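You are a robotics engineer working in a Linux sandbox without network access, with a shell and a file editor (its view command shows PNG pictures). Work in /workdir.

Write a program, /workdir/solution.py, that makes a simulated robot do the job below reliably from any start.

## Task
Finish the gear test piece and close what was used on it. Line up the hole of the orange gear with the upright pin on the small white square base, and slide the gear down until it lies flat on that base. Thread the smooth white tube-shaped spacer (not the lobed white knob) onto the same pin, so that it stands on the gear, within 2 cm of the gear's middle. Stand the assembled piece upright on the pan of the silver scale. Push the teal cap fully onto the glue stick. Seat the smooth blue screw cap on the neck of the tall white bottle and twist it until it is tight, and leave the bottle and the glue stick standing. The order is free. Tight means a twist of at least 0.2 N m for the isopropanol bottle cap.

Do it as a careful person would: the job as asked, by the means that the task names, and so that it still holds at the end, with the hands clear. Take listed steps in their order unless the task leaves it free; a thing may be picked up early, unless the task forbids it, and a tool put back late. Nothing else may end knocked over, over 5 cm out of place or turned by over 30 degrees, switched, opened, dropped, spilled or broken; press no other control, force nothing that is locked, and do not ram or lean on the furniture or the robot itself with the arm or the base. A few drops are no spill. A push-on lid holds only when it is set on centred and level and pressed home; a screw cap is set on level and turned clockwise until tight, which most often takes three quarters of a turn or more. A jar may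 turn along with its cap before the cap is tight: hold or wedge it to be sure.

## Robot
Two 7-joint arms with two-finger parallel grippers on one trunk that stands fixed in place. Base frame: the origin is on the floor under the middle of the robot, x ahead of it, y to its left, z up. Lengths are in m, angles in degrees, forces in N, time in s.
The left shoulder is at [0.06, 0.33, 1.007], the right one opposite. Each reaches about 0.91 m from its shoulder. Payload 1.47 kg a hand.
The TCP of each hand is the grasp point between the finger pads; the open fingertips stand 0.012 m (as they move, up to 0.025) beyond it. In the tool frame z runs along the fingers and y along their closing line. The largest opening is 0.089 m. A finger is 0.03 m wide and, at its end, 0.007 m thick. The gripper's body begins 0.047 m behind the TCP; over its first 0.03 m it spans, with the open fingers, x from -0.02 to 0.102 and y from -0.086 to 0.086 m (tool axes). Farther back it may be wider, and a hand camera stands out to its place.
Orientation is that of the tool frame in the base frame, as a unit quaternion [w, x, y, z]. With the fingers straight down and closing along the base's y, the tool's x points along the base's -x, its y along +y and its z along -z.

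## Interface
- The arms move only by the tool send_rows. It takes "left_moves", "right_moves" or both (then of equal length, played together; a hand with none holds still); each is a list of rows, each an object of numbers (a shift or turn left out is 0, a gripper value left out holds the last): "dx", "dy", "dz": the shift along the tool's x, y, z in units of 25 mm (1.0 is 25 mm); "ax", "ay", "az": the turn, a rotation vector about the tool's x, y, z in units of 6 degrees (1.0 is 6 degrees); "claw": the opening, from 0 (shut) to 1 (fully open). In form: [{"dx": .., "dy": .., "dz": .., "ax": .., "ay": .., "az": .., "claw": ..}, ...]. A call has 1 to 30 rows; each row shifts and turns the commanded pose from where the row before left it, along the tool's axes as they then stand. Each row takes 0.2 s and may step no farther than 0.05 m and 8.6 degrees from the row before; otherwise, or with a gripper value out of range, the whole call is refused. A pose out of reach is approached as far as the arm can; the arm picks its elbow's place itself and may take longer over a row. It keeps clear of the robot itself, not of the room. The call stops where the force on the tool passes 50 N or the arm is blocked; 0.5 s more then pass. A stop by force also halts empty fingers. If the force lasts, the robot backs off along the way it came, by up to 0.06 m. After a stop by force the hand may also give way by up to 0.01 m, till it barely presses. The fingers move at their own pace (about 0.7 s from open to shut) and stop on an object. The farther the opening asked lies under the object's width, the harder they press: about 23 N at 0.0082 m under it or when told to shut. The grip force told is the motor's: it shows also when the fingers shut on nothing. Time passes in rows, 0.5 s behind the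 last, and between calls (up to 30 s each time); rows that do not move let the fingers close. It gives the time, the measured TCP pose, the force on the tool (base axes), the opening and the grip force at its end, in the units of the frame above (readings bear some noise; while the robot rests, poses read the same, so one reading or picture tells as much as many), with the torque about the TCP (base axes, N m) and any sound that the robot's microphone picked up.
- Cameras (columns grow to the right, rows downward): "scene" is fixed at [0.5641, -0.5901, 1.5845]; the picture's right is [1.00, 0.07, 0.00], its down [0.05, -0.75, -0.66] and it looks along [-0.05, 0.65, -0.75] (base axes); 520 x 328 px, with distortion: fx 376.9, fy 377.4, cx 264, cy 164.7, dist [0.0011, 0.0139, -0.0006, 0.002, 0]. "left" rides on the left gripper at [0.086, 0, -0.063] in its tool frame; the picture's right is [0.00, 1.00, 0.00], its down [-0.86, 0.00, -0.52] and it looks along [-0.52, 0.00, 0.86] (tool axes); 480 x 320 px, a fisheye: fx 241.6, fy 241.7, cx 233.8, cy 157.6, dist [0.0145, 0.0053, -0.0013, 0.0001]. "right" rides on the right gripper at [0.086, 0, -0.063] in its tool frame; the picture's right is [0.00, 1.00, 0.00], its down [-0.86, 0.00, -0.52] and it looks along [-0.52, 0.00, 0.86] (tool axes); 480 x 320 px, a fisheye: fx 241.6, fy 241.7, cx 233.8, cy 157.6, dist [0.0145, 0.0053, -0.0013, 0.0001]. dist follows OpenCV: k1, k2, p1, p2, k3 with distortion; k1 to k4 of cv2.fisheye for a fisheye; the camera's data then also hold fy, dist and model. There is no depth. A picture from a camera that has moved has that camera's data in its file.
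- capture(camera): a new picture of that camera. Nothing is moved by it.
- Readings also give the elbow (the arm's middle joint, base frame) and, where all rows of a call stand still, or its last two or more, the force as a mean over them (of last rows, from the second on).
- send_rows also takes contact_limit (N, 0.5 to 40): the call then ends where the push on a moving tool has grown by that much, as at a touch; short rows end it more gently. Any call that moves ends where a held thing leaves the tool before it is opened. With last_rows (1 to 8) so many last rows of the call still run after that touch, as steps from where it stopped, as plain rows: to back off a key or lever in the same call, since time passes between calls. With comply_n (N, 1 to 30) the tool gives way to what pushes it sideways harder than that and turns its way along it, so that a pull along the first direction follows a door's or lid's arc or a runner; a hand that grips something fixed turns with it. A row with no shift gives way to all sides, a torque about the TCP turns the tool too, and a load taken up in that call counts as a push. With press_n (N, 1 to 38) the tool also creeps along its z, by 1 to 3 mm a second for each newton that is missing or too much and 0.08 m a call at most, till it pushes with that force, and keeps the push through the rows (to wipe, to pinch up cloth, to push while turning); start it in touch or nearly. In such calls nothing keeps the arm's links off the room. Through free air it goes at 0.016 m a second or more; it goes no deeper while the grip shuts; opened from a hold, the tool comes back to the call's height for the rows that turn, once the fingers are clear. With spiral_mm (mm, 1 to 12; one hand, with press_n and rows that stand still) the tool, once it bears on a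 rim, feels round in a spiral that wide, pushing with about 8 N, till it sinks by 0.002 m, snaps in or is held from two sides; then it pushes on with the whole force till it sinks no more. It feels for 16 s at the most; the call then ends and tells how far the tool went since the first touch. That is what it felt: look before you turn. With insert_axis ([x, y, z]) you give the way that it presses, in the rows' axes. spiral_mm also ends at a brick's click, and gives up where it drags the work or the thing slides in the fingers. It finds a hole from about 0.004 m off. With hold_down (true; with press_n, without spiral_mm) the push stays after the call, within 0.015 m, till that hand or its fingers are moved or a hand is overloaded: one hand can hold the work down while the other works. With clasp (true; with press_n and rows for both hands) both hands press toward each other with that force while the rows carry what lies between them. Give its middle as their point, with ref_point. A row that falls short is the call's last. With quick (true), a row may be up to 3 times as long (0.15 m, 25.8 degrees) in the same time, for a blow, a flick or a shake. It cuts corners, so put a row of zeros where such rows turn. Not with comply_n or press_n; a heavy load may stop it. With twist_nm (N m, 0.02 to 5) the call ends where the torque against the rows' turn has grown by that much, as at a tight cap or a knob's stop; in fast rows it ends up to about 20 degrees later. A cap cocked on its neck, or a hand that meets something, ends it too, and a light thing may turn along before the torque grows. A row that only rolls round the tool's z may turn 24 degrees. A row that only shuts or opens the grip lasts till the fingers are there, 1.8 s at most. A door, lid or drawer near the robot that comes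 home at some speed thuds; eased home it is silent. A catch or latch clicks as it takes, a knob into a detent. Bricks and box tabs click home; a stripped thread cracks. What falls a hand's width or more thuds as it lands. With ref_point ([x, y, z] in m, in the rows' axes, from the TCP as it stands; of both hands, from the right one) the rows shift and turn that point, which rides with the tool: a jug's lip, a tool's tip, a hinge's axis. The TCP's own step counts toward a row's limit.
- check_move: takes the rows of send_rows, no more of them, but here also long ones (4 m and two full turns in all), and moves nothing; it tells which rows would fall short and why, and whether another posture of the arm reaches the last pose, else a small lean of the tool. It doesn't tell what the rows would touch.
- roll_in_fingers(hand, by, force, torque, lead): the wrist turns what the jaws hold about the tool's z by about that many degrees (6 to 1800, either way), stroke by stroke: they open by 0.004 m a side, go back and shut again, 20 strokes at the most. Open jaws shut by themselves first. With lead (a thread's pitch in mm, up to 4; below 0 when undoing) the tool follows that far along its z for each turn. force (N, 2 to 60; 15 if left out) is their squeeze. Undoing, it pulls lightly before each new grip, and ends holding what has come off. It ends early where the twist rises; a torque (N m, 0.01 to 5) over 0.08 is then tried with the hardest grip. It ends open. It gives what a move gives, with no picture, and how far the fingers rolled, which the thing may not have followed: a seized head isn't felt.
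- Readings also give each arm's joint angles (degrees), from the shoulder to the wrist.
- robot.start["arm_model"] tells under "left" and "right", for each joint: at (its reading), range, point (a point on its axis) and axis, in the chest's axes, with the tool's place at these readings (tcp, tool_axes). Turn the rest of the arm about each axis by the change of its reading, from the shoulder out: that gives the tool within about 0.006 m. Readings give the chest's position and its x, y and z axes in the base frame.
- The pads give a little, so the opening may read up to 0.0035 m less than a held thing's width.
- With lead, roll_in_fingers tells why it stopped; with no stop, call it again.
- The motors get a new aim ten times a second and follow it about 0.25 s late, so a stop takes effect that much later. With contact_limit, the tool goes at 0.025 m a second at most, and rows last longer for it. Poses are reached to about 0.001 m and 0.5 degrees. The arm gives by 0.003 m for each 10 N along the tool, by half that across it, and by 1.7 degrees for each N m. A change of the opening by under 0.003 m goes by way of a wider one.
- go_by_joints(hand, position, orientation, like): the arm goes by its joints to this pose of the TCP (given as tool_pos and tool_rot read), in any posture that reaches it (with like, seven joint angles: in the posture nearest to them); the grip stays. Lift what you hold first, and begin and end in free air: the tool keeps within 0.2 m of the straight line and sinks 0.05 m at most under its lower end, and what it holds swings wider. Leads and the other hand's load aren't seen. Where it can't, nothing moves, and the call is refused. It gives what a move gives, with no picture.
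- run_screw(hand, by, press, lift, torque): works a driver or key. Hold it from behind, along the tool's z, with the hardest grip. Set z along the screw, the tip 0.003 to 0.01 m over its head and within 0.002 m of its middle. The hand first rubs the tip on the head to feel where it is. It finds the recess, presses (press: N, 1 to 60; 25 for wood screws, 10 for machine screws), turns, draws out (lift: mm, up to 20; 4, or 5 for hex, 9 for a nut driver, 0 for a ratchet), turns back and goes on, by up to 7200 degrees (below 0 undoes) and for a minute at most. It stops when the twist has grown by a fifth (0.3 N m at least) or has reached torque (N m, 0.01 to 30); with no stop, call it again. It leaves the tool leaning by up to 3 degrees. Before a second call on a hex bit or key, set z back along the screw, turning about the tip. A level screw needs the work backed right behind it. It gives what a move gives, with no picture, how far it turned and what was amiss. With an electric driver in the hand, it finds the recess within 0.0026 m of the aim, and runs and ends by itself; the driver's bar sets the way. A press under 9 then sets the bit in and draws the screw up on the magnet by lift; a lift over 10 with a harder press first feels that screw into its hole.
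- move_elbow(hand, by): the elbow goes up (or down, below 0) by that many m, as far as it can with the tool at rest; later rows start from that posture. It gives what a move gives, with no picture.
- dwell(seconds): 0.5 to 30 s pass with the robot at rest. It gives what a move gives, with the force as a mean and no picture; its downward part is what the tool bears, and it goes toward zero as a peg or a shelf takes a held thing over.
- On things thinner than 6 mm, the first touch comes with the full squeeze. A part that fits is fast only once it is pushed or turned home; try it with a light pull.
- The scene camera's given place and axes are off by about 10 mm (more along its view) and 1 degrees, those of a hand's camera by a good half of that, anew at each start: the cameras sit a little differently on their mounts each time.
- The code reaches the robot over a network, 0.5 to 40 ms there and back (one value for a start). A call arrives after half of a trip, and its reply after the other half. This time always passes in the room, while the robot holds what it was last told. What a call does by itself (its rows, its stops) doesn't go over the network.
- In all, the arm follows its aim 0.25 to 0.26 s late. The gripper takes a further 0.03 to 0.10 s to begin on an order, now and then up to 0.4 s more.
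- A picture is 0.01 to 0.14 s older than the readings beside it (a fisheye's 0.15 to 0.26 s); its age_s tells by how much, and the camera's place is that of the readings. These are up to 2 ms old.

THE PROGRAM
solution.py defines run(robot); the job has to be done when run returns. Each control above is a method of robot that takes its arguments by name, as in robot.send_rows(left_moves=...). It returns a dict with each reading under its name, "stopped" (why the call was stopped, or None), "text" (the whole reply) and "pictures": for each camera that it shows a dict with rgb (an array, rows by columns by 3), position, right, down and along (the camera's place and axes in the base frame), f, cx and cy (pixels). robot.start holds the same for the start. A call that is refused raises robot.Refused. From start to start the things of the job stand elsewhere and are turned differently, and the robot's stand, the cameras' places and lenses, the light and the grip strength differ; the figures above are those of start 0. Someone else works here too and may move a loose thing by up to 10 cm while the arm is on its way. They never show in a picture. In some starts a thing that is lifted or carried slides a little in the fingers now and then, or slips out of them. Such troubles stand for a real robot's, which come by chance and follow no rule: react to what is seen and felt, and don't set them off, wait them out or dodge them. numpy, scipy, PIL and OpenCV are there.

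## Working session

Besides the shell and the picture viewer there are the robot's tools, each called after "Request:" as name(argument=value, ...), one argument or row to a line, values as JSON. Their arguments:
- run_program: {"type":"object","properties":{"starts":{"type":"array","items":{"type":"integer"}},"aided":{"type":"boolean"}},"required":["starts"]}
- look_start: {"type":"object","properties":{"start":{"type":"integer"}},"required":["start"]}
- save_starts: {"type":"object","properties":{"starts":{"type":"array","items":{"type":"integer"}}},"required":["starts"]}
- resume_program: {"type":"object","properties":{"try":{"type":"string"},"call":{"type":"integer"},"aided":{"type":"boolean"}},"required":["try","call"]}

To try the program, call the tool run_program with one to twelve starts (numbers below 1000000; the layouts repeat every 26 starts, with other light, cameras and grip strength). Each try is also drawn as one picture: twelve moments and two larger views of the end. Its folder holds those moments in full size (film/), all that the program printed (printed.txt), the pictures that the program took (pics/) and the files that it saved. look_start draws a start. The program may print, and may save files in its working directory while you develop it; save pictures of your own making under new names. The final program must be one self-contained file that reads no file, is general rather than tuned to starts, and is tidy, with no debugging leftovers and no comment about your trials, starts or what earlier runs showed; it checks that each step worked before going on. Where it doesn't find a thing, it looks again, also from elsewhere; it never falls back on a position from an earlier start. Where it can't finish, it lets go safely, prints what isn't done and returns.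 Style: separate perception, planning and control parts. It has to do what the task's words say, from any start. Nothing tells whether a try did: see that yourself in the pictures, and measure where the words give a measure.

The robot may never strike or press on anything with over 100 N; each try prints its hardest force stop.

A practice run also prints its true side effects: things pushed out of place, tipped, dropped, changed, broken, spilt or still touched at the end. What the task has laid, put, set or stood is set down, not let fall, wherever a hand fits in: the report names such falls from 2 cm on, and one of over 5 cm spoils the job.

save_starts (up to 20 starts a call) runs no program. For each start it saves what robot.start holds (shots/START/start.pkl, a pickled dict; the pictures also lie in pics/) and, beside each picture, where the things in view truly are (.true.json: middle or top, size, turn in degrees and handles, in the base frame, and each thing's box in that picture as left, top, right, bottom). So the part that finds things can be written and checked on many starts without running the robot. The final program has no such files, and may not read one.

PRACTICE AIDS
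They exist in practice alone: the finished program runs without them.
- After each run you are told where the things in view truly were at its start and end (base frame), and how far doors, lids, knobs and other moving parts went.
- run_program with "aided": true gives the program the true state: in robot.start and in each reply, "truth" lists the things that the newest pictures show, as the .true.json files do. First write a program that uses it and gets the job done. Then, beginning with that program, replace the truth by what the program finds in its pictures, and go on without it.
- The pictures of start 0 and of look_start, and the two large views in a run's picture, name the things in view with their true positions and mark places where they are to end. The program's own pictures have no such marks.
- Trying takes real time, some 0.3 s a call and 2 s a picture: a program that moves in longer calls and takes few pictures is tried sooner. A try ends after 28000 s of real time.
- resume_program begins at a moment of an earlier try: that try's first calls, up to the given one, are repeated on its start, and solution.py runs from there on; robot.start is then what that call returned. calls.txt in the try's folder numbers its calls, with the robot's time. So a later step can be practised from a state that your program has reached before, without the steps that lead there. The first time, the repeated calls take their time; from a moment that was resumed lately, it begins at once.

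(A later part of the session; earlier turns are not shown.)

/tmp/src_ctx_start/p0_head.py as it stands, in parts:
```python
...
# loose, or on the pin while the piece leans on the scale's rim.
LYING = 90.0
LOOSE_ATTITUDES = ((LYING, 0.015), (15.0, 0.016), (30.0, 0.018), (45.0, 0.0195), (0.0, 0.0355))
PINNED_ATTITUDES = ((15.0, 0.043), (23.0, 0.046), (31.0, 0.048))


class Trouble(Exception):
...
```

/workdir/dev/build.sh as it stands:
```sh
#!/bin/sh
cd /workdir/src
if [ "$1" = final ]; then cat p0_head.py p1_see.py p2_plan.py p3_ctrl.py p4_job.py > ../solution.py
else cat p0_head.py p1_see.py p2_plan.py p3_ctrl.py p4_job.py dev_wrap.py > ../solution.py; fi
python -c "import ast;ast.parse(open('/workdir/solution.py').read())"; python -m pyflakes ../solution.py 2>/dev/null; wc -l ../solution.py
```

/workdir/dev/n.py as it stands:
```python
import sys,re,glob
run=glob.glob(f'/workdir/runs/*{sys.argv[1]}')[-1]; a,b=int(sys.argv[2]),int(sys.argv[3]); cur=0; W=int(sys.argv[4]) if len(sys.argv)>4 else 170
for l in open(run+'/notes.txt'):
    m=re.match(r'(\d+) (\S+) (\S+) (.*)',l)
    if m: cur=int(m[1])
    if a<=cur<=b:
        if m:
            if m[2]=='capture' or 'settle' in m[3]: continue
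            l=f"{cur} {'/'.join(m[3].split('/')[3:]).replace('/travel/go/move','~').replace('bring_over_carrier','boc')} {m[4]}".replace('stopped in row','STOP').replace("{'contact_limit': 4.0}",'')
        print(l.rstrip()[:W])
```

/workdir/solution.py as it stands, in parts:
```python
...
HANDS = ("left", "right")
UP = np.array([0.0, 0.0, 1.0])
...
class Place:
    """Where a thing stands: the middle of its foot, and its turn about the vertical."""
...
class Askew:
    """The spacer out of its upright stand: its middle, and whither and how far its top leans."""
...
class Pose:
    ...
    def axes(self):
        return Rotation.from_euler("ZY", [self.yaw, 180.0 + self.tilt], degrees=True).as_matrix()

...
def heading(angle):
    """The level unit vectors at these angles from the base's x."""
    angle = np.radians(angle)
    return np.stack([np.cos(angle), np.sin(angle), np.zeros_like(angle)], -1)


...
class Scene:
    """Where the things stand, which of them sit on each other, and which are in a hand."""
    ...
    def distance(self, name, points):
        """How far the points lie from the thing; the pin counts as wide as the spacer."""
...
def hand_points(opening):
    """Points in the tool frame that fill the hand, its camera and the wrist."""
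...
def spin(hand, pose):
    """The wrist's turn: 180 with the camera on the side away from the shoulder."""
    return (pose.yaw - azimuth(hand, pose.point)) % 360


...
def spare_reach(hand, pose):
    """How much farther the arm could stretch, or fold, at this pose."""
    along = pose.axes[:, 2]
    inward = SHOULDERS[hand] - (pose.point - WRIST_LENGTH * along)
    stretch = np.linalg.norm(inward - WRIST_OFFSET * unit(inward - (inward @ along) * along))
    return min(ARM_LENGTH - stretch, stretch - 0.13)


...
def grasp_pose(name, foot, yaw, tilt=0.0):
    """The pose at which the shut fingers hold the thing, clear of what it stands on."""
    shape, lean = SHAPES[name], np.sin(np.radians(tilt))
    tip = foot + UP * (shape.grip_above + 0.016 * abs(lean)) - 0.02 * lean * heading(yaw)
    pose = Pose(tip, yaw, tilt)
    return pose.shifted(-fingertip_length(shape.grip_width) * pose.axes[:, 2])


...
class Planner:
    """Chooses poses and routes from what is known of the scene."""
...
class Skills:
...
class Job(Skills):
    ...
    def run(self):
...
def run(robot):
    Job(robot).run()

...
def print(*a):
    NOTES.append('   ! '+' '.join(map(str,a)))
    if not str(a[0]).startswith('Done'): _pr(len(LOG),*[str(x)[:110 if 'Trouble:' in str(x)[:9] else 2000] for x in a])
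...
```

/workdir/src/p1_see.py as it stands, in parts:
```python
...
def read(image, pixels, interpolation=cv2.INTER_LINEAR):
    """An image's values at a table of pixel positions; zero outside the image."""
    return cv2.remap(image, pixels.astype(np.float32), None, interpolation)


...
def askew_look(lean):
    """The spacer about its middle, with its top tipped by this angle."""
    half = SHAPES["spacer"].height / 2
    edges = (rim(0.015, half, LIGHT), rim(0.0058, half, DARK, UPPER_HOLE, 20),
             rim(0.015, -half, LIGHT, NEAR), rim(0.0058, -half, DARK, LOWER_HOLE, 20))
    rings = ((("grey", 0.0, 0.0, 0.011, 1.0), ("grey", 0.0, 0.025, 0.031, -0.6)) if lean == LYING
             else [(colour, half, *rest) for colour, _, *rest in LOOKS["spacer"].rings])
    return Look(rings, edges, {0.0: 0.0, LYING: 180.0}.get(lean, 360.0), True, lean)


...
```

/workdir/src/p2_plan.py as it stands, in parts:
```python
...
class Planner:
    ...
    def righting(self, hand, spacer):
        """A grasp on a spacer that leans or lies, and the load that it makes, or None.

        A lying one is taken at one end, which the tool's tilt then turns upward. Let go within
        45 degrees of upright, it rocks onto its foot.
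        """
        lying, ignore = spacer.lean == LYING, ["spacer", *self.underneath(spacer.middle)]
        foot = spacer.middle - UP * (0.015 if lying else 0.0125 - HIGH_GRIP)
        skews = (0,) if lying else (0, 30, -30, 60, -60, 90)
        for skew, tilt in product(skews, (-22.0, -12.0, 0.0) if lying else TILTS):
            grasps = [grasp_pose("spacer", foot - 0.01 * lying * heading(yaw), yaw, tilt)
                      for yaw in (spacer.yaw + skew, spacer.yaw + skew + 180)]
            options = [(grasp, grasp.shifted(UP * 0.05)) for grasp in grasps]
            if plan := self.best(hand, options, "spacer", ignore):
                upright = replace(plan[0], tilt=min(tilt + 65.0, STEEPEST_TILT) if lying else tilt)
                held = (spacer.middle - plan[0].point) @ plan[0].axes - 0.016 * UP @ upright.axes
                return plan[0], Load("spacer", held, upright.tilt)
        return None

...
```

```bash
cd /workdir; export OMP_NUM_THREADS=1; dev/build.sh; cat > dev/t21.py <<'E'
import sys,numpy as np; sys.path.insert(0,'/workdir')
import solution as S; from solution import *
class B:
    def clutter_distance(s,p): return np.ones(p.shape[:-1])
sc=Scene(.76); sc.bench=B(); P=lambda x,y,yaw=0,z=.76: Place(np.array([x,y,z]),yaw)
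sc.places.update({'scale':P(.74,-.05,90),'axle':P(.537,.051,148),'gear':P(.537,.051,0,.767),'bottle':P(.468,-.273),'glue stick':P(.49,.249),'spacer':P(.605,.004,0,.7615)})
pl=Planner(sc); sp=Askew(np.array([.605,.004,.774]),139,90.)
for h in HANDS:
  for yaw in (139,319):
    for tilt in (-22,-12,0,12):
        g=grasp_pose('spacer',sp.middle-UP*.015-.01*heading(yaw),yaw,tilt); pts=g.point+hand_points(.048)@g.axes.T
        print(h,yaw,tilt,round(spin(h,g)),round(spare_reach(h,g),3),{n:round(sc.distance(n,pts).min()*1e3) for n in ('scale','axle','bottle')})
E
python dev/t21.py; python dev/n.py 030_start1052 150 166 150 | grep -v "measure spacer" | sed 's/F\[.*//'
```

```text
1864 ../solution.py
0 left 139 -22 170 -0.02 {'scale': 8, 'axle': 36, 'bottle': 154}
0 left 139 -12 170 0.025 {'scale': 7, 'axle': 38, 'bottle': 154}
0 left 139 0 170 0.079 {'scale': 5, 'axle': 41, 'bottle': 162}
0 left 139 12 170 0.13 {'scale': 7, 'axle': 38, 'bottle': 176}
0 left 319 -22 350 0.187 {'scale': 20, 'axle': 6, 'bottle': 200}
0 left 319 -12 350 0.149 {'scale': 20, 'axle': 17, 'bottle': 184}
0 left 319 0 350 0.099 {'scale': 21, 'axle': 21, 'bottle': 167}
0 left 319 12 350 0.045 {'scale': 20, 'axle': 19, 'bottle': 156}
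0 right 139 -22 109 0.045 {'scale': 8, 'axle': 36, 'bottle': 154}
0 right 139 -12 108 0.063 {'scale': 7, 'axle': 38, 'bottle': 154}
0 right 139 0 108 0.082 {'scale': 5, 'axle': 41, 'bottle': 162}
0 right 139 12 108 0.097 {'scale': 7, 'axle': 38, 'bottle': 176}
0 right 319 -22 286 0.109 {'scale': 20, 'axle': 6, 'bottle': 200}
0 right 319 -12 287 0.101 {'scale': 20, 'axle': 17, 'bottle': 184}
0 right 319 0 287 0.088 {'scale': 21, 'axle': 21, 'bottle': 167}
0 right 319 12 287 0.071 {'scale': 20, 'axle': 19, 'bottle': 156}
150 search_nearby/park/travel/_go2/go/move  | r t240.4 [0.3086, -0.5504, 1.1074] 
151 search_nearby/travel/_go2/go/move  | l t245.2 [0.58, 0.0236, 0.9399] 
154 search_nearby/travel/_go2/go/move  | l t249.8 [0.5166, 0.005, 0.9423] 
   # measure gear 2 q 0.48 [532.   53.4 760.2] [-1.68 -0.65]
   # measure gear 2 q 0.11 [506.  233.6 760.2] [-2.68 -2.95]
   # measure gear 2 q 0.89 [535.8  51.4 767.2] [-0.42  2.32]
   # measure axle 2 q 0.98 [536.7  50.5 760.2] [ 0.9  -0.93]
157 search_nearby/travel/_go2/go/move  | l t254.6 [0.5933, -0.0049, 0.9399] 
160 search_nearby/travel/_go2/go/move  | l t259.1 [0.5306, -0.0244, 0.941] 
163 search_nearby/travel/_go2/go/move  | l t265.9 [0.5839, 0.0597, 0.942] 
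   # askew (array([605.,   4., 774.]), 139, 90.0) ([0.605, 0.005, 0.774], 90)
   ! Trouble: no hand can get at the spacer
166 search_nearby/travel/_go2/go/move  | l t272.9 [0.5914, -0.0042, 0.9409] 
```

```bash
cd /workdir; export OMP_NUM_THREADS=1; python dev/n.py 030_start1052 0 150 150 | grep -E "measure (scale|axle|bottle|glue)|Trouble" | sed 's/F\[.*//' | tail -30; python - <<'E'
exec(open('/workdir/dev/t21.py').read().split('for h in HANDS')[0])
for h in HANDS: print(pl.righting(h,sp))
E
```

```text
   # measure scale 16 q 0.98 [738.8 -49.9 760.2] [8.84 0.07]
   # measure axle 16 q 0.99 [537.1  50.5 760.2] [ 1.57 -0.  ]
   # measure glue cap 16 q 0.93 [450.1 328.2 760.2] [-0.94  2.24]
   # measure glue stick 16 q 0.80 [489.9 247.9 760.2] [ 0.94 -1.11]
   # measure bottle cap 16 q 0.85 [ 500.1 -150.2  760.2] [0.64 0.31]
   # measure bottle 16 q 0.84 [ 468.2 -273.1  760.2] [ 0.74 -0.57]
   # measure axle 1 q 1.00 [536.7  49.6 760.2] [-0.38 -0.91]
   ! Trouble: -
   ! Trouble: the spacer had to be stood up
   ! Trouble: -
   # measure scale 2 q 0.99 [740.  -50.8 760.2] [ 4.96 -0.82]
0 (Pose(point=array([ 0.61, -0.  ,  0.79]), yaw=139, tilt=-12.0), Load(name='spacer', foot=array([-0.02, -0.  ,  0.03]), tilt=53.0, turn=0.0, seen=None))
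0 (Pose(point=array([ 0.61, -0.  ,  0.79]), yaw=139, tilt=-22.0), Load(name='spacer', foot=array([-0.01, -0.  ,  0.03]), tilt=43.0, turn=0.0, seen=None))
```

```bash
cd /workdir; export OMP_NUM_THREADS=1; cat > dev/replay.py <<'E'
import sys,pickle,os,numpy as np
def load(run,extra=''):
    g={'__name__':'sol'}; import types; m=types.ModuleType('sol'); sys.modules['sol']=m
    exec(compile(open('/workdir/solution.py').read()+extra,'solution','exec'),m.__dict__)
    s,l=pickle.load(open(f'/workdir/runs/{run}/log.pkl','rb'))
    class R:
        start=s; i=0
        class Refused(Exception): pass
        def __getattr__(r,n):
            def f(**k):
                e=l[r.i]; r.i+=1
                if e[0]!=n: print('diverged',r.i,n,e[0]); raise SystemExit
                return e[2]
            return f
    os.chdir('/tmp'); return m,R()
E
cat > dev/t22.py <<'E'
import sys; sys.path.insert(0,'/workdir/dev'); from replay import *
m,r=load('030_start1052',open('/tmp/inj2.py').read())
su=m.Skills.stand_up
def f(self,sp):
    if r.i>160:
        print(sp,{k:(v.foot.round(3).tolist(),round(v.yaw)) for k,v in self.scene.places.items()},self.scene.carried,self.loads)
        print([self.planner.righting(h,sp) for h in m.HANDS]); import traceback
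        try: su(self,sp)
        except m.Trouble: traceback.print_exc()
        raise SystemExit
    su(self,sp)
m.Skills.stand_up=f; m.run(r)
E
time python dev/t22.py 2>&1 | tail -30
```

```text
Traceback (most recent call last):
  File "/workdir/dev/t22.py", line 8, in f
    try: su(self,sp)
         ~~^^^^^^^^^
  File "solution", line 1514, in stand_up
  File "solution", line 1534, in make_room
sol.Trouble: no hand can get at the spacer
91 DROP [-14.  83.  14.] 90
91 Trouble: -
102 askew (array([523., 131., 774.]), 167, 90.0) ([0.523, 0.133, 0.774], 90)
114 Trouble: the spacer had to be stood up
141 DROP [ 68. -45.  14.] 90
141 Trouble: -
165 askew (array([605.,   4., 774.]), 139, 90.0) ([0.605, 0.005, 0.774], 90)
Askew(middle=array([0.61, 0.  , 0.77]), yaw=np.float64(139.00405366999394), lean=90.0) {'scale': ([0.74, -0.051, 0.76], 0), 'gear': ([0.536, 0.051, 0.767], 0), 'spacer': ([0.55, 0.021, 0.76], 0), 'axle': ([0.536, 0.051, 0.76], 58), 'glue cap': ([0.45, 0.328, 0.76], 0), 'glue stick': ([0.49, 0.248, 0.76], 0), 'bottle cap': ([0.5, -0.15, 0.76], 0), 'bottle': ([0.468, -0.273, 0.76], 0)} set() {'left': None, 'right': None}
[None, None]
real	0m22.347s
user	0m22.488s
sys	0m0.745s
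```

```bash
cd /workdir; python - <<'E'
import sys; sys.path.insert(0,'/tmp'); from sub import sub
sub('p0_head.py','''LYING = 90.0
LOOSE_ATTITUDES = ((LYING, 0.015), (15.0, 0.016), (30.0, 0.018), (45.0, 0.0195), (0.0, 0.0355))
''','''LOOSE_ATTITUDES = ((90.0, 0.015), (72.0, 0.019), (45.0, 0.0195), (30.0, 0.018), (15.0, 0.016),
                   (0.0, 0.0355))
''')
sub('p0_head.py','''PINNED_ATTITUDES = ((15.0, 0.043), (23.0, 0.046), (31.0, 0.048))
''','''PINNED_ATTITUDES = ((15.0, 0.043), (23.0, 0.046), (31.0, 0.048))
LYING_LEAN = 60.0
''')
sub('p1_see.py','if lean == LYING\n','if lean > LYING_LEAN\n')
sub('p1_see.py','{0.0: 0.0, LYING: 180.0}','{0.0: 0.0, 90.0: 180.0}')
sub('p2_plan.py','spacer.lean == LYING,','spacer.lean > LYING_LEAN,')
E
dev/build.sh; export OMP_NUM_THREADS=1; cat > dev/t22.py <<'E'
import sys; sys.path.insert(0,'/workdir/dev'); from replay import *
m,r=load('030_start1049',open('/tmp/inj2.py').read())
su=m.Skills.stand_up
def f(self,sp):
    if r.i>200:
        print(sp,[self.planner.righting(h,sp) for h in m.HANDS]); raise SystemExit
    su(self,sp)
m.Skills.stand_up=f; m.run(r)
E
python dev/t22.py 2>&1 | tail -4; dev/fault.sh axle
```

```text
1865 ../solution.py
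198 DROP [40.  1. 20.] 71
198 Trouble: -
208 askew (array([618., -86., 780.]), 180, 72.0) ([0.617, -0.086, 0.78], 71)
Askew(middle=array([ 0.62, -0.09,  0.78]), yaw=np.float64(179.77908252257038), lean=72.0) [None, None]
1865 ../solution.py
```

Request:
run_program(
  starts=[206,210,214,1054,1055,1056],
  aided=true,
)

```text
start 206: the program ran to its end; ended at 230 s after 159 calls; force stops 0; side effects: none; picture: runs/031_start206/film.png
truly, at the start (base frame, m): printed gear middle [0.415, 0.16, 0.768], turned -82.0 degrees; test axle foot top [0.576, 0.025, 0.767], turned 32.0 degrees; printed spacer middle [0.478, 0.14, 0.772], turned -41.0 degrees; printed test axle middle [0.576, 0.025, 0.782], turned 32.0 degrees; kitchen scale pan top [0.758, -0.15, 0.778], turned -90.0 degrees; glue stick middle [0.527, 0.128, 0.803], turned -164.0 degrees; isopropanol bottle middle [0.48, -0.064, 0.851], turned -7.0 degrees; isopropanol bottle cap middle [0.5, -0.25, 0.768], turned -90.0 degrees; glue stick cap middle [0.45, 0.23, 0.774], turned -90.0 degrees
truly, at the end (base frame, m): printed gear middle [0.738, -0.148, 0.794], turned -32.0 degrees; test axle foot top [0.739, -0.149, 0.785], turned -170.0 degrees; printed spacer middle [0.74, -0.148, 0.814], turned -167.0 degrees; printed test axle middle [0.739, -0.149, 0.8], turned -170.0 degrees; kitchen scale pan top [0.758, -0.15, 0.778], turned -90.0 degrees; glue stick middle [0.527, 0.128, 0.803], turned -164.0 degrees; isopropanol bottle middle [0.48, -0.064, 0.851], turned -7.0 degrees
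truly, parts that move: kitchen scale tare button slides from 0 (shut) to 2 (open) mm: -0 at the start, -0 to -0 on the way, -0 at the end
110 FAULT 0.002294078371406878
112 Trouble: dropped on purpose
123 askew (array([657., -41., 808.]), 90, 23.0) ([0.657, -0.04, 0.807], 22)
130 Trouble: the piece had to be drawn away from the scale

start 210: the program ran to its end; ended at 186 s after 142 calls; force stops 0; side effects: none; picture: runs/031_start210/film.png
truly, at the start (base frame, m): printed gear middle [0.42, 0.335, 0.768], turned 47.0 degrees; test axle foot top [0.517, 0.055, 0.767], turned -71.0 degrees; printed spacer middle [0.475, 0.171, 0.772], turned 0.0 degrees; printed test axle middle [0.517, 0.055, 0.782], turned -71.0 degrees; kitchen scale pan top [0.758, -0.15, 0.778], turned -90.0 degrees; glue stick middle [0.557, 0.437, 0.803], turned -29.0 degrees; isopropanol bottle middle [0.516, -0.122, 0.851], turned -15.0 degrees; glue stick cap middle [0.45, 0.23, 0.774], turned -90.0 degrees; isopropanol bottle cap middle [0.5, -0.25, 0.768], turned -90.0 degrees
truly, at the end (base frame, m): printed gear middle [0.739, -0.15, 0.794], turned 96.0 degrees; test axle foot top [0.739, -0.151, 0.785], turned 10.0 degrees; printed spacer middle [0.739, -0.151, 0.814], turned 95.0 degrees; printed test axle middle [0.739, -0.151, 0.8], turned 10.0 degrees; kitchen scale pan top [0.758, -0.15, 0.778], turned -90.0 degrees; glue stick middle [0.557, 0.437, 0.803], turned -29.0 degrees; isopropanol bottle middle [0.516, -0.122, 0.851], turned -15.0 degrees
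truly, parts that move: kitchen scale tare button slides from 0 (shut) to 2 (open) mm: -0 at the start, -0 to -0 on the way, -0 at the end
107 FAULT 0.04220800416756108
109 Trouble: dropped on purpose

start 214: the program ran to its end; ended at 223 s after 155 calls; force stops 0; side effects: none; picture: runs/031_start214/film.png
truly, at the start (base frame, m): printed gear middle [0.314, 0.218, 0.768], turned 77.0 degrees; test axle foot top [0.369, -0.002, 0.767], turned 164.0 degrees; printed spacer middle [0.375, -0.147, 0.772], turned -66.0 degrees; printed test axle middle [0.369, -0.002, 0.782], turned 164.0 degrees; kitchen scale pan top [0.708, -0.1, 0.778], turned -90.0 degrees; glue stick middle [0.465, 0.281, 0.803], turned 130.0 degrees; isopropanol bottle middle [0.505, 0.074, 0.851], turned 135.0 degrees; glue stick cap middle [0.4, 0.28, 0.774], turned -90.0 degrees; isopropanol bottle cap middle [0.45, -0.2, 0.768], turned -90.0 degrees; kitchen scale tare button middle [0.604, -0.155, 0.779], slid to -0.0 (shut 0.0, open 0.002)
truly, at the end (base frame, m): printed gear middle [0.689, -0.1, 0.794], turned -5.0 degrees; test axle foot top [0.689, -0.099, 0.785], turned 110.0 degrees; printed spacer middle [0.69, -0.101, 0.814], turned -79.0 degrees; printed test axle middle [0.689, -0.099, 0.8], turned 110.0 degrees; kitchen scale pan top [0.708, -0.1, 0.778], turned -90.0 degrees; glue stick middle [0.465, 0.281, 0.803], turned 130.0 degrees; isopropanol bottle middle [0.505, 0.074, 0.851], turned 135.0 degrees; sanding block middle [0.585, 0.52, 0.775], turned -95.0 degrees; glue stick cap middle [0.4, 0.28, 0.774], turned -90.0 degrees
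truly, parts that move: kitchen scale tare button slides from 0 (shut) to 2 (open) mm: -0 at the start, -0 to -0 on the way, -0 at the end
104 FAULT 0.012042438425151902
106 Trouble: dropped on purpose
117 askew (array([ 540., -140.,  806.]), 178, 15.0) ([0.541, -0.141, 0.805], 15)
124 Trouble: the piece had to be drawn away from the scale

start 1054: the program ran to its end; ended at 199 s after 141 calls; force stops 0; side effects: none; picture: runs/031_start1054/film.png
truly, at the start (base frame, m): printed gear middle [0.546, 0.399, 0.768], turned -155.0 degrees; test axle foot top [0.555, 0.106, 0.767], turned -146.0 degrees; printed spacer middle [0.441, 0.02, 0.772], turned 153.0 degrees; printed test axle middle [0.555, 0.106, 0.782], turned -146.0 degrees; kitchen scale pan top [0.758, -0.05, 0.778], turned -90.0 degrees; glue stick middle [0.424, 0.419, 0.803], turned 65.0 degrees; isopropanol bottle middle [0.37, -0.098, 0.851], turned -2.0 degrees; glue stick cap middle [0.45, 0.33, 0.774], turned -90.0 degrees; isopropanol bottle cap middle [0.5, -0.15, 0.768], turned -90.0 degrees
truly, at the end (base frame, m): printed gear middle [0.739, -0.05, 0.794], turned 73.0 degrees; test axle foot top [0.739, -0.049, 0.785], turned 109.0 degrees; printed spacer middle [0.738, -0.05, 0.814], turned 41.0 degrees; printed test axle middle [0.739, -0.049, 0.8], turned 109.0 degrees; kitchen scale pan top [0.758, -0.05, 0.778], turned -90.0 degrees; glue stick middle [0.424, 0.419, 0.803], turned 65.0 degrees; isopropanol bottle middle [0.37, -0.098, 0.851], turned -2.0 degrees; glue stick cap middle [0.45, 0.33, 0.774], turned -90.0 degrees
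truly, parts that move: kitchen scale tare button slides from 0 (shut) to 2 (open) mm: -0 at the start, -0 to -0 on the way, -0 at the end
107 FAULT 0.022742669309281295
108 Trouble: the move was stopped: stopped in row 7 (right hand): the held thing left the tool; the commanded pose

start 1055: the program ran to its end; ended at 221 s after 151 calls; force stops 0; side effects: none; picture: runs/031_start1055/film.png
truly, at the start (base frame, m): printed gear middle [0.352, 0.137, 0.768], turned 175.0 degrees; test axle foot top [0.5, 0.002, 0.767], turned 51.0 degrees; printed spacer middle [0.526, 0.123, 0.772], turned 110.0 degrees; printed test axle middle [0.5, 0.002, 0.782], turned 51.0 degrees; kitchen scale pan top [0.708, -0.1, 0.778], turned -90.0 degrees; glue stick middle [0.471, 0.218, 0.803], turned -156.0 degrees; isopropanol bottle middle [0.332, -0.16, 0.851], turned 65.0 degrees; glue stick cap middle [0.4, 0.28, 0.774], turned -90.0 degrees; isopropanol bottle cap middle [0.45, -0.2, 0.768], turned -90.0 degrees; sponge middle [0.6, 0.19, 0.776]
truly, at the end (base frame, m): printed gear middle [0.69, -0.1, 0.794], turned 136.0 degrees; test axle foot top [0.69, -0.1, 0.785], turned 20.0 degrees; printed spacer middle [0.69, -0.101, 0.814], turned 60.0 degrees; printed test axle middle [0.69, -0.1, 0.8], turned 20.0 degrees; kitchen scale pan top [0.708, -0.1, 0.778], turned -90.0 degrees; glue stick middle [0.471, 0.218, 0.803], turned -156.0 degrees; isopropanol bottle middle [0.332, -0.16, 0.851], turned 65.0 degrees; sanding block middle [0.585, 0.52, 0.775], turned -95.0 degrees; glue stick cap middle [0.4, 0.28, 0.774], turned -90.0 degrees
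truly, parts that move: kitchen scale tare button slides from 0 (shut) to 2 (open) mm: -0 at the start, -0 to -0 on the way, -0 at the end
99 FAULT 0.008835180420985668
101 Trouble: dropped on purpose
112 askew (array([547., -37., 807.]), 177, 15.0) ([0.547, -0.037, 0.806], 16)
119 Trouble: the piece had to be drawn away from the scale

start 1056: the program ran to its end; ended at 227 s after 167 calls; force stops 0; side effects: none; picture: runs/031_start1056/film.png
truly, at the start (base frame, m): printed gear middle [0.521, 0.274, 0.768], turned 30.0 degrees; test axle foot top [0.464, 0.141, 0.767], turned 7.0 degrees; printed spacer middle [0.446, -0.13, 0.772], turned -112.0 degrees; printed test axle middle [0.464, 0.141, 0.782], turned 7.0 degrees; kitchen scale pan top [0.758, -0.05, 0.778], turned -90.0 degrees; glue stick middle [0.438, 0.389, 0.803], turned 107.0 degrees; isopropanol bottle middle [0.442, 0.05, 0.851], turned 105.0 degrees; isopropanol bottle cap middle [0.5, -0.15, 0.768], turned -90.0 degrees; glue stick cap middle [0.45, 0.33, 0.774], turned -90.0 degrees
truly, at the end (base frame, m): printed gear middle [0.737, -0.05, 0.794], turned 60.0 degrees; test axle foot top [0.737, -0.05, 0.785], turned 30.0 degrees; printed spacer middle [0.737, -0.052, 0.814], turned 3.0 degrees; printed test axle middle [0.737, -0.05, 0.8], turned 30.0 degrees; kitchen scale pan top [0.758, -0.05, 0.778], turned -90.0 degrees; glue stick middle [0.438, 0.389, 0.803], turned 107.0 degrees; isopropanol bottle middle [0.53, 0.002, 0.851], turned 105.0 degrees; glue stick cap middle [0.45, 0.33, 0.774], turned -90.0 degrees
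truly, parts that move: kitchen scale tare button slides from 0 (shut) to 2 (open) mm: -0 at the start, -0 to -0 on the way, -0 at the end
133 FAULT 0.030093348288043654
135 Trouble: dropped on purpose
```

```bash
cd /workdir; dev/build.sh final; awk 'length>100{print FILENAME":"FNR": "length": "$0}' src/p0_head.py src/p1_see.py src/p2_plan.py src/p3_ctrl.py src/p4_job.py | sed 's/^src\///' ; python - <<'E'
import ast,re,collections
s=open('solution.py').read(); t=ast.parse(s); words=collections.Counter(re.findall(r'\w+',s))
names=set()
for n in ast.walk(t):
    if isinstance(n,(ast.FunctionDef,ast.ClassDef)): names.add(n.name)
    if isinstance(n,ast.Name) and isinstance(n.ctx,ast.Store): names.add(n.id)
    if isinstance(n,ast.Attribute) and isinstance(n.ctx,ast.Store): names.add(n.attr)
    if isinstance(n,ast.alias): names.add(n.asname or n.name)
print('once',[n for n in names if words[n]<2])
for f in ast.walk(t):
    if isinstance(f,ast.FunctionDef):
        used={n.id for n in ast.walk(f) if isinstance(n,ast.Name) and isinstance(n.ctx,ast.Load)}
        st={n.id for n in ast.walk(f) if isinstance(n,ast.Name) and isinstance(n.ctx,ast.Store)}|{a.arg for a in f.args.args}
        u=st-used-{'self','_','cls'}
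        if u: print(f.name,u)
E
```

```text
1807 ../solution.py
p1_see.py:78: 103:         return local[..., :2] * stretch[..., None] * [lens["f"], lens["fy"]] + [lens["cx"], lens["cy"]]
p1_see.py:95: 102:         mask &= (rows > 3) & (rows < 0.92 * len(rows)) & (columns > 3) & (columns < columns.max() - 3)
p1_see.py:156: 108:         spots = [grid[0, 0] + TEXTURE_CELL * cells[good, 0, ::-1] @ np.eye(2, 3) for cells in (here, there)]
p1_see.py:215: 115:         top = cv2.fillConvexPoly(np.zeros_like(wood), cv2.convexHull(cv2.findNonZero(largest.astype(np.uint8))), 1)
p1_see.py:284: 102:                  (rounded_rectangle((BASE_SIDE, BASE_SIDE), 0.003, BASE_HEIGHT, LIGHT),), 90.0, True),
p1_see.py:323: 101:     rings = ((("grey", 0.0, 0.0, 0.011, 1.0), ("grey", 0.0, 0.025, 0.031, -0.6)) if lean > LYING_LEAN
p1_see.py:335: 104:             maps[colour, height] = colour_map(views, colour, level_grid(MAP_CELL, floor + height, area))
p1_see.py:399: 103:         fall, level = self.contrast(view, pixels + steps[:, None, None] * normals, normals, mixes, 0.8)
p1_see.py:401: 102:         top = np.maximum(fall - 0.7 * fall.max(0), 0.0) * (np.abs(steps[:, None] - steps[peak]) < 1.3)
p1_see.py:402: 101:         clear = ramp(fall.max(0) / level.mean(0), 0.025, 0.09) * (peak > 0) * (peak < len(steps) - 1)
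p1_see.py:419: 108:                 slopes = [np.sum((view.project(points + nudge) - pixels) * normals, -1) for nudge in nudges]
p1_see.py:426: 103:             step = np.linalg.solve((rows.T * weights) @ rows + stiffness, (rows.T * weights) @ offsets)
p1_see.py:576: 101:         """The thing's place in a view, close to where it is thought to be, and the fit's quality."""
p1_see.py:588: 101:         """The (height, area) of each ground on which to seek the thing, anywhere or near a point."""
p1_see.py:591: 101:         grounds = [(self.height, WITHIN_REACH if near is None else area_around(near, SEARCH_RADIUS))]
p1_see.py:592: 103:         if "scale" in self.places and (near is None or self.beside("scale", near) < SEARCH_RADIUS / 2):
p1_see.py:638: 102:                     found["gear"], quality = measure(look_of("gear", True), ground + UP * BASE_HEIGHT,
p1_see.py:643: 110:                 found[carrier] = Place(ground, measure(look_of(carrier), ground, views, 0.002, covers)[0].yaw)
p2_plan.py:81: 102:     return [Pose(np.array([x + ahead, side * y, z]), side * yaw, tilt) for x, y, z, yaw, tilt in tour]
p2_plan.py:162: 103:             if plan := self.best(hand, options, name, pile + self.underneath(place.foot), wanted_spin):
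p2_plan.py:194: 104:         return self.delivery(hand, load, scene.seat(load.name), scene.top(carrier), scene.pile(carrier))
p2_plan.py:210: 108:         shifts = [gap / np.cos(np.radians(swing)) * heading(yaw + swing) for swing in (0, 25, -25, 45, -45)]
p2_plan.py:235: 102:         return max((other for other in others if crowding[other] > 0), key=crowding.get, default=None)
p2_plan.py:270: 101:         options = product((0.0, 0.02, 0.04, 0.07, 0.10, 0.14, 0.18, 0.22, 0.26, -0.04, -0.08, -0.14),
p4_job.py:38: 103:         views = [self.cameras.view(hand, self.start["pictures"][hand], FULL_OPENING) for hand in HANDS]
p4_job.py:62: 102:         if quality < FAIR_FIT or level_distance(place.foot, self.scene.places[name].foot) > tolerance:
p4_job.py:89: 104:             spacer = self.scene.find_askew(views, foot, PINNED_ATTITUDES if pinned else LOOSE_ATTITUDES)
p4_job.py:161: 103:         grasp, _ = self.approach(hand, name, lambda: self.planner.grasp(hand, name, tilt, wanted_spin))
p4_job.py:267: 102:         """Free a piece that leans on the scale or stands too near it, by the spacer at this point."""
p4_job.py:347: 103:         pose, view = self.approach(hand, carrier, lambda: self.planner.seating(hand, self.loads[hand]))
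p4_job.py:393: 106:         if scene.carried or level_distance(scene.places["axle"].foot, scene.places["scale"].foot) > 0.025:
p4_job.py:395: 105:             pose, _ = self.approach(hand, "scale", lambda: self.planner.weighing(hand, self.loads[hand]))
p4_job.py:440: 103:         if arms.feel_towards(hand, hold) and level_distance(arms.pose(hand).point, hold.point) > 0.004:
once []
__init__ {'count'}
stand_up {'grasp'}
```

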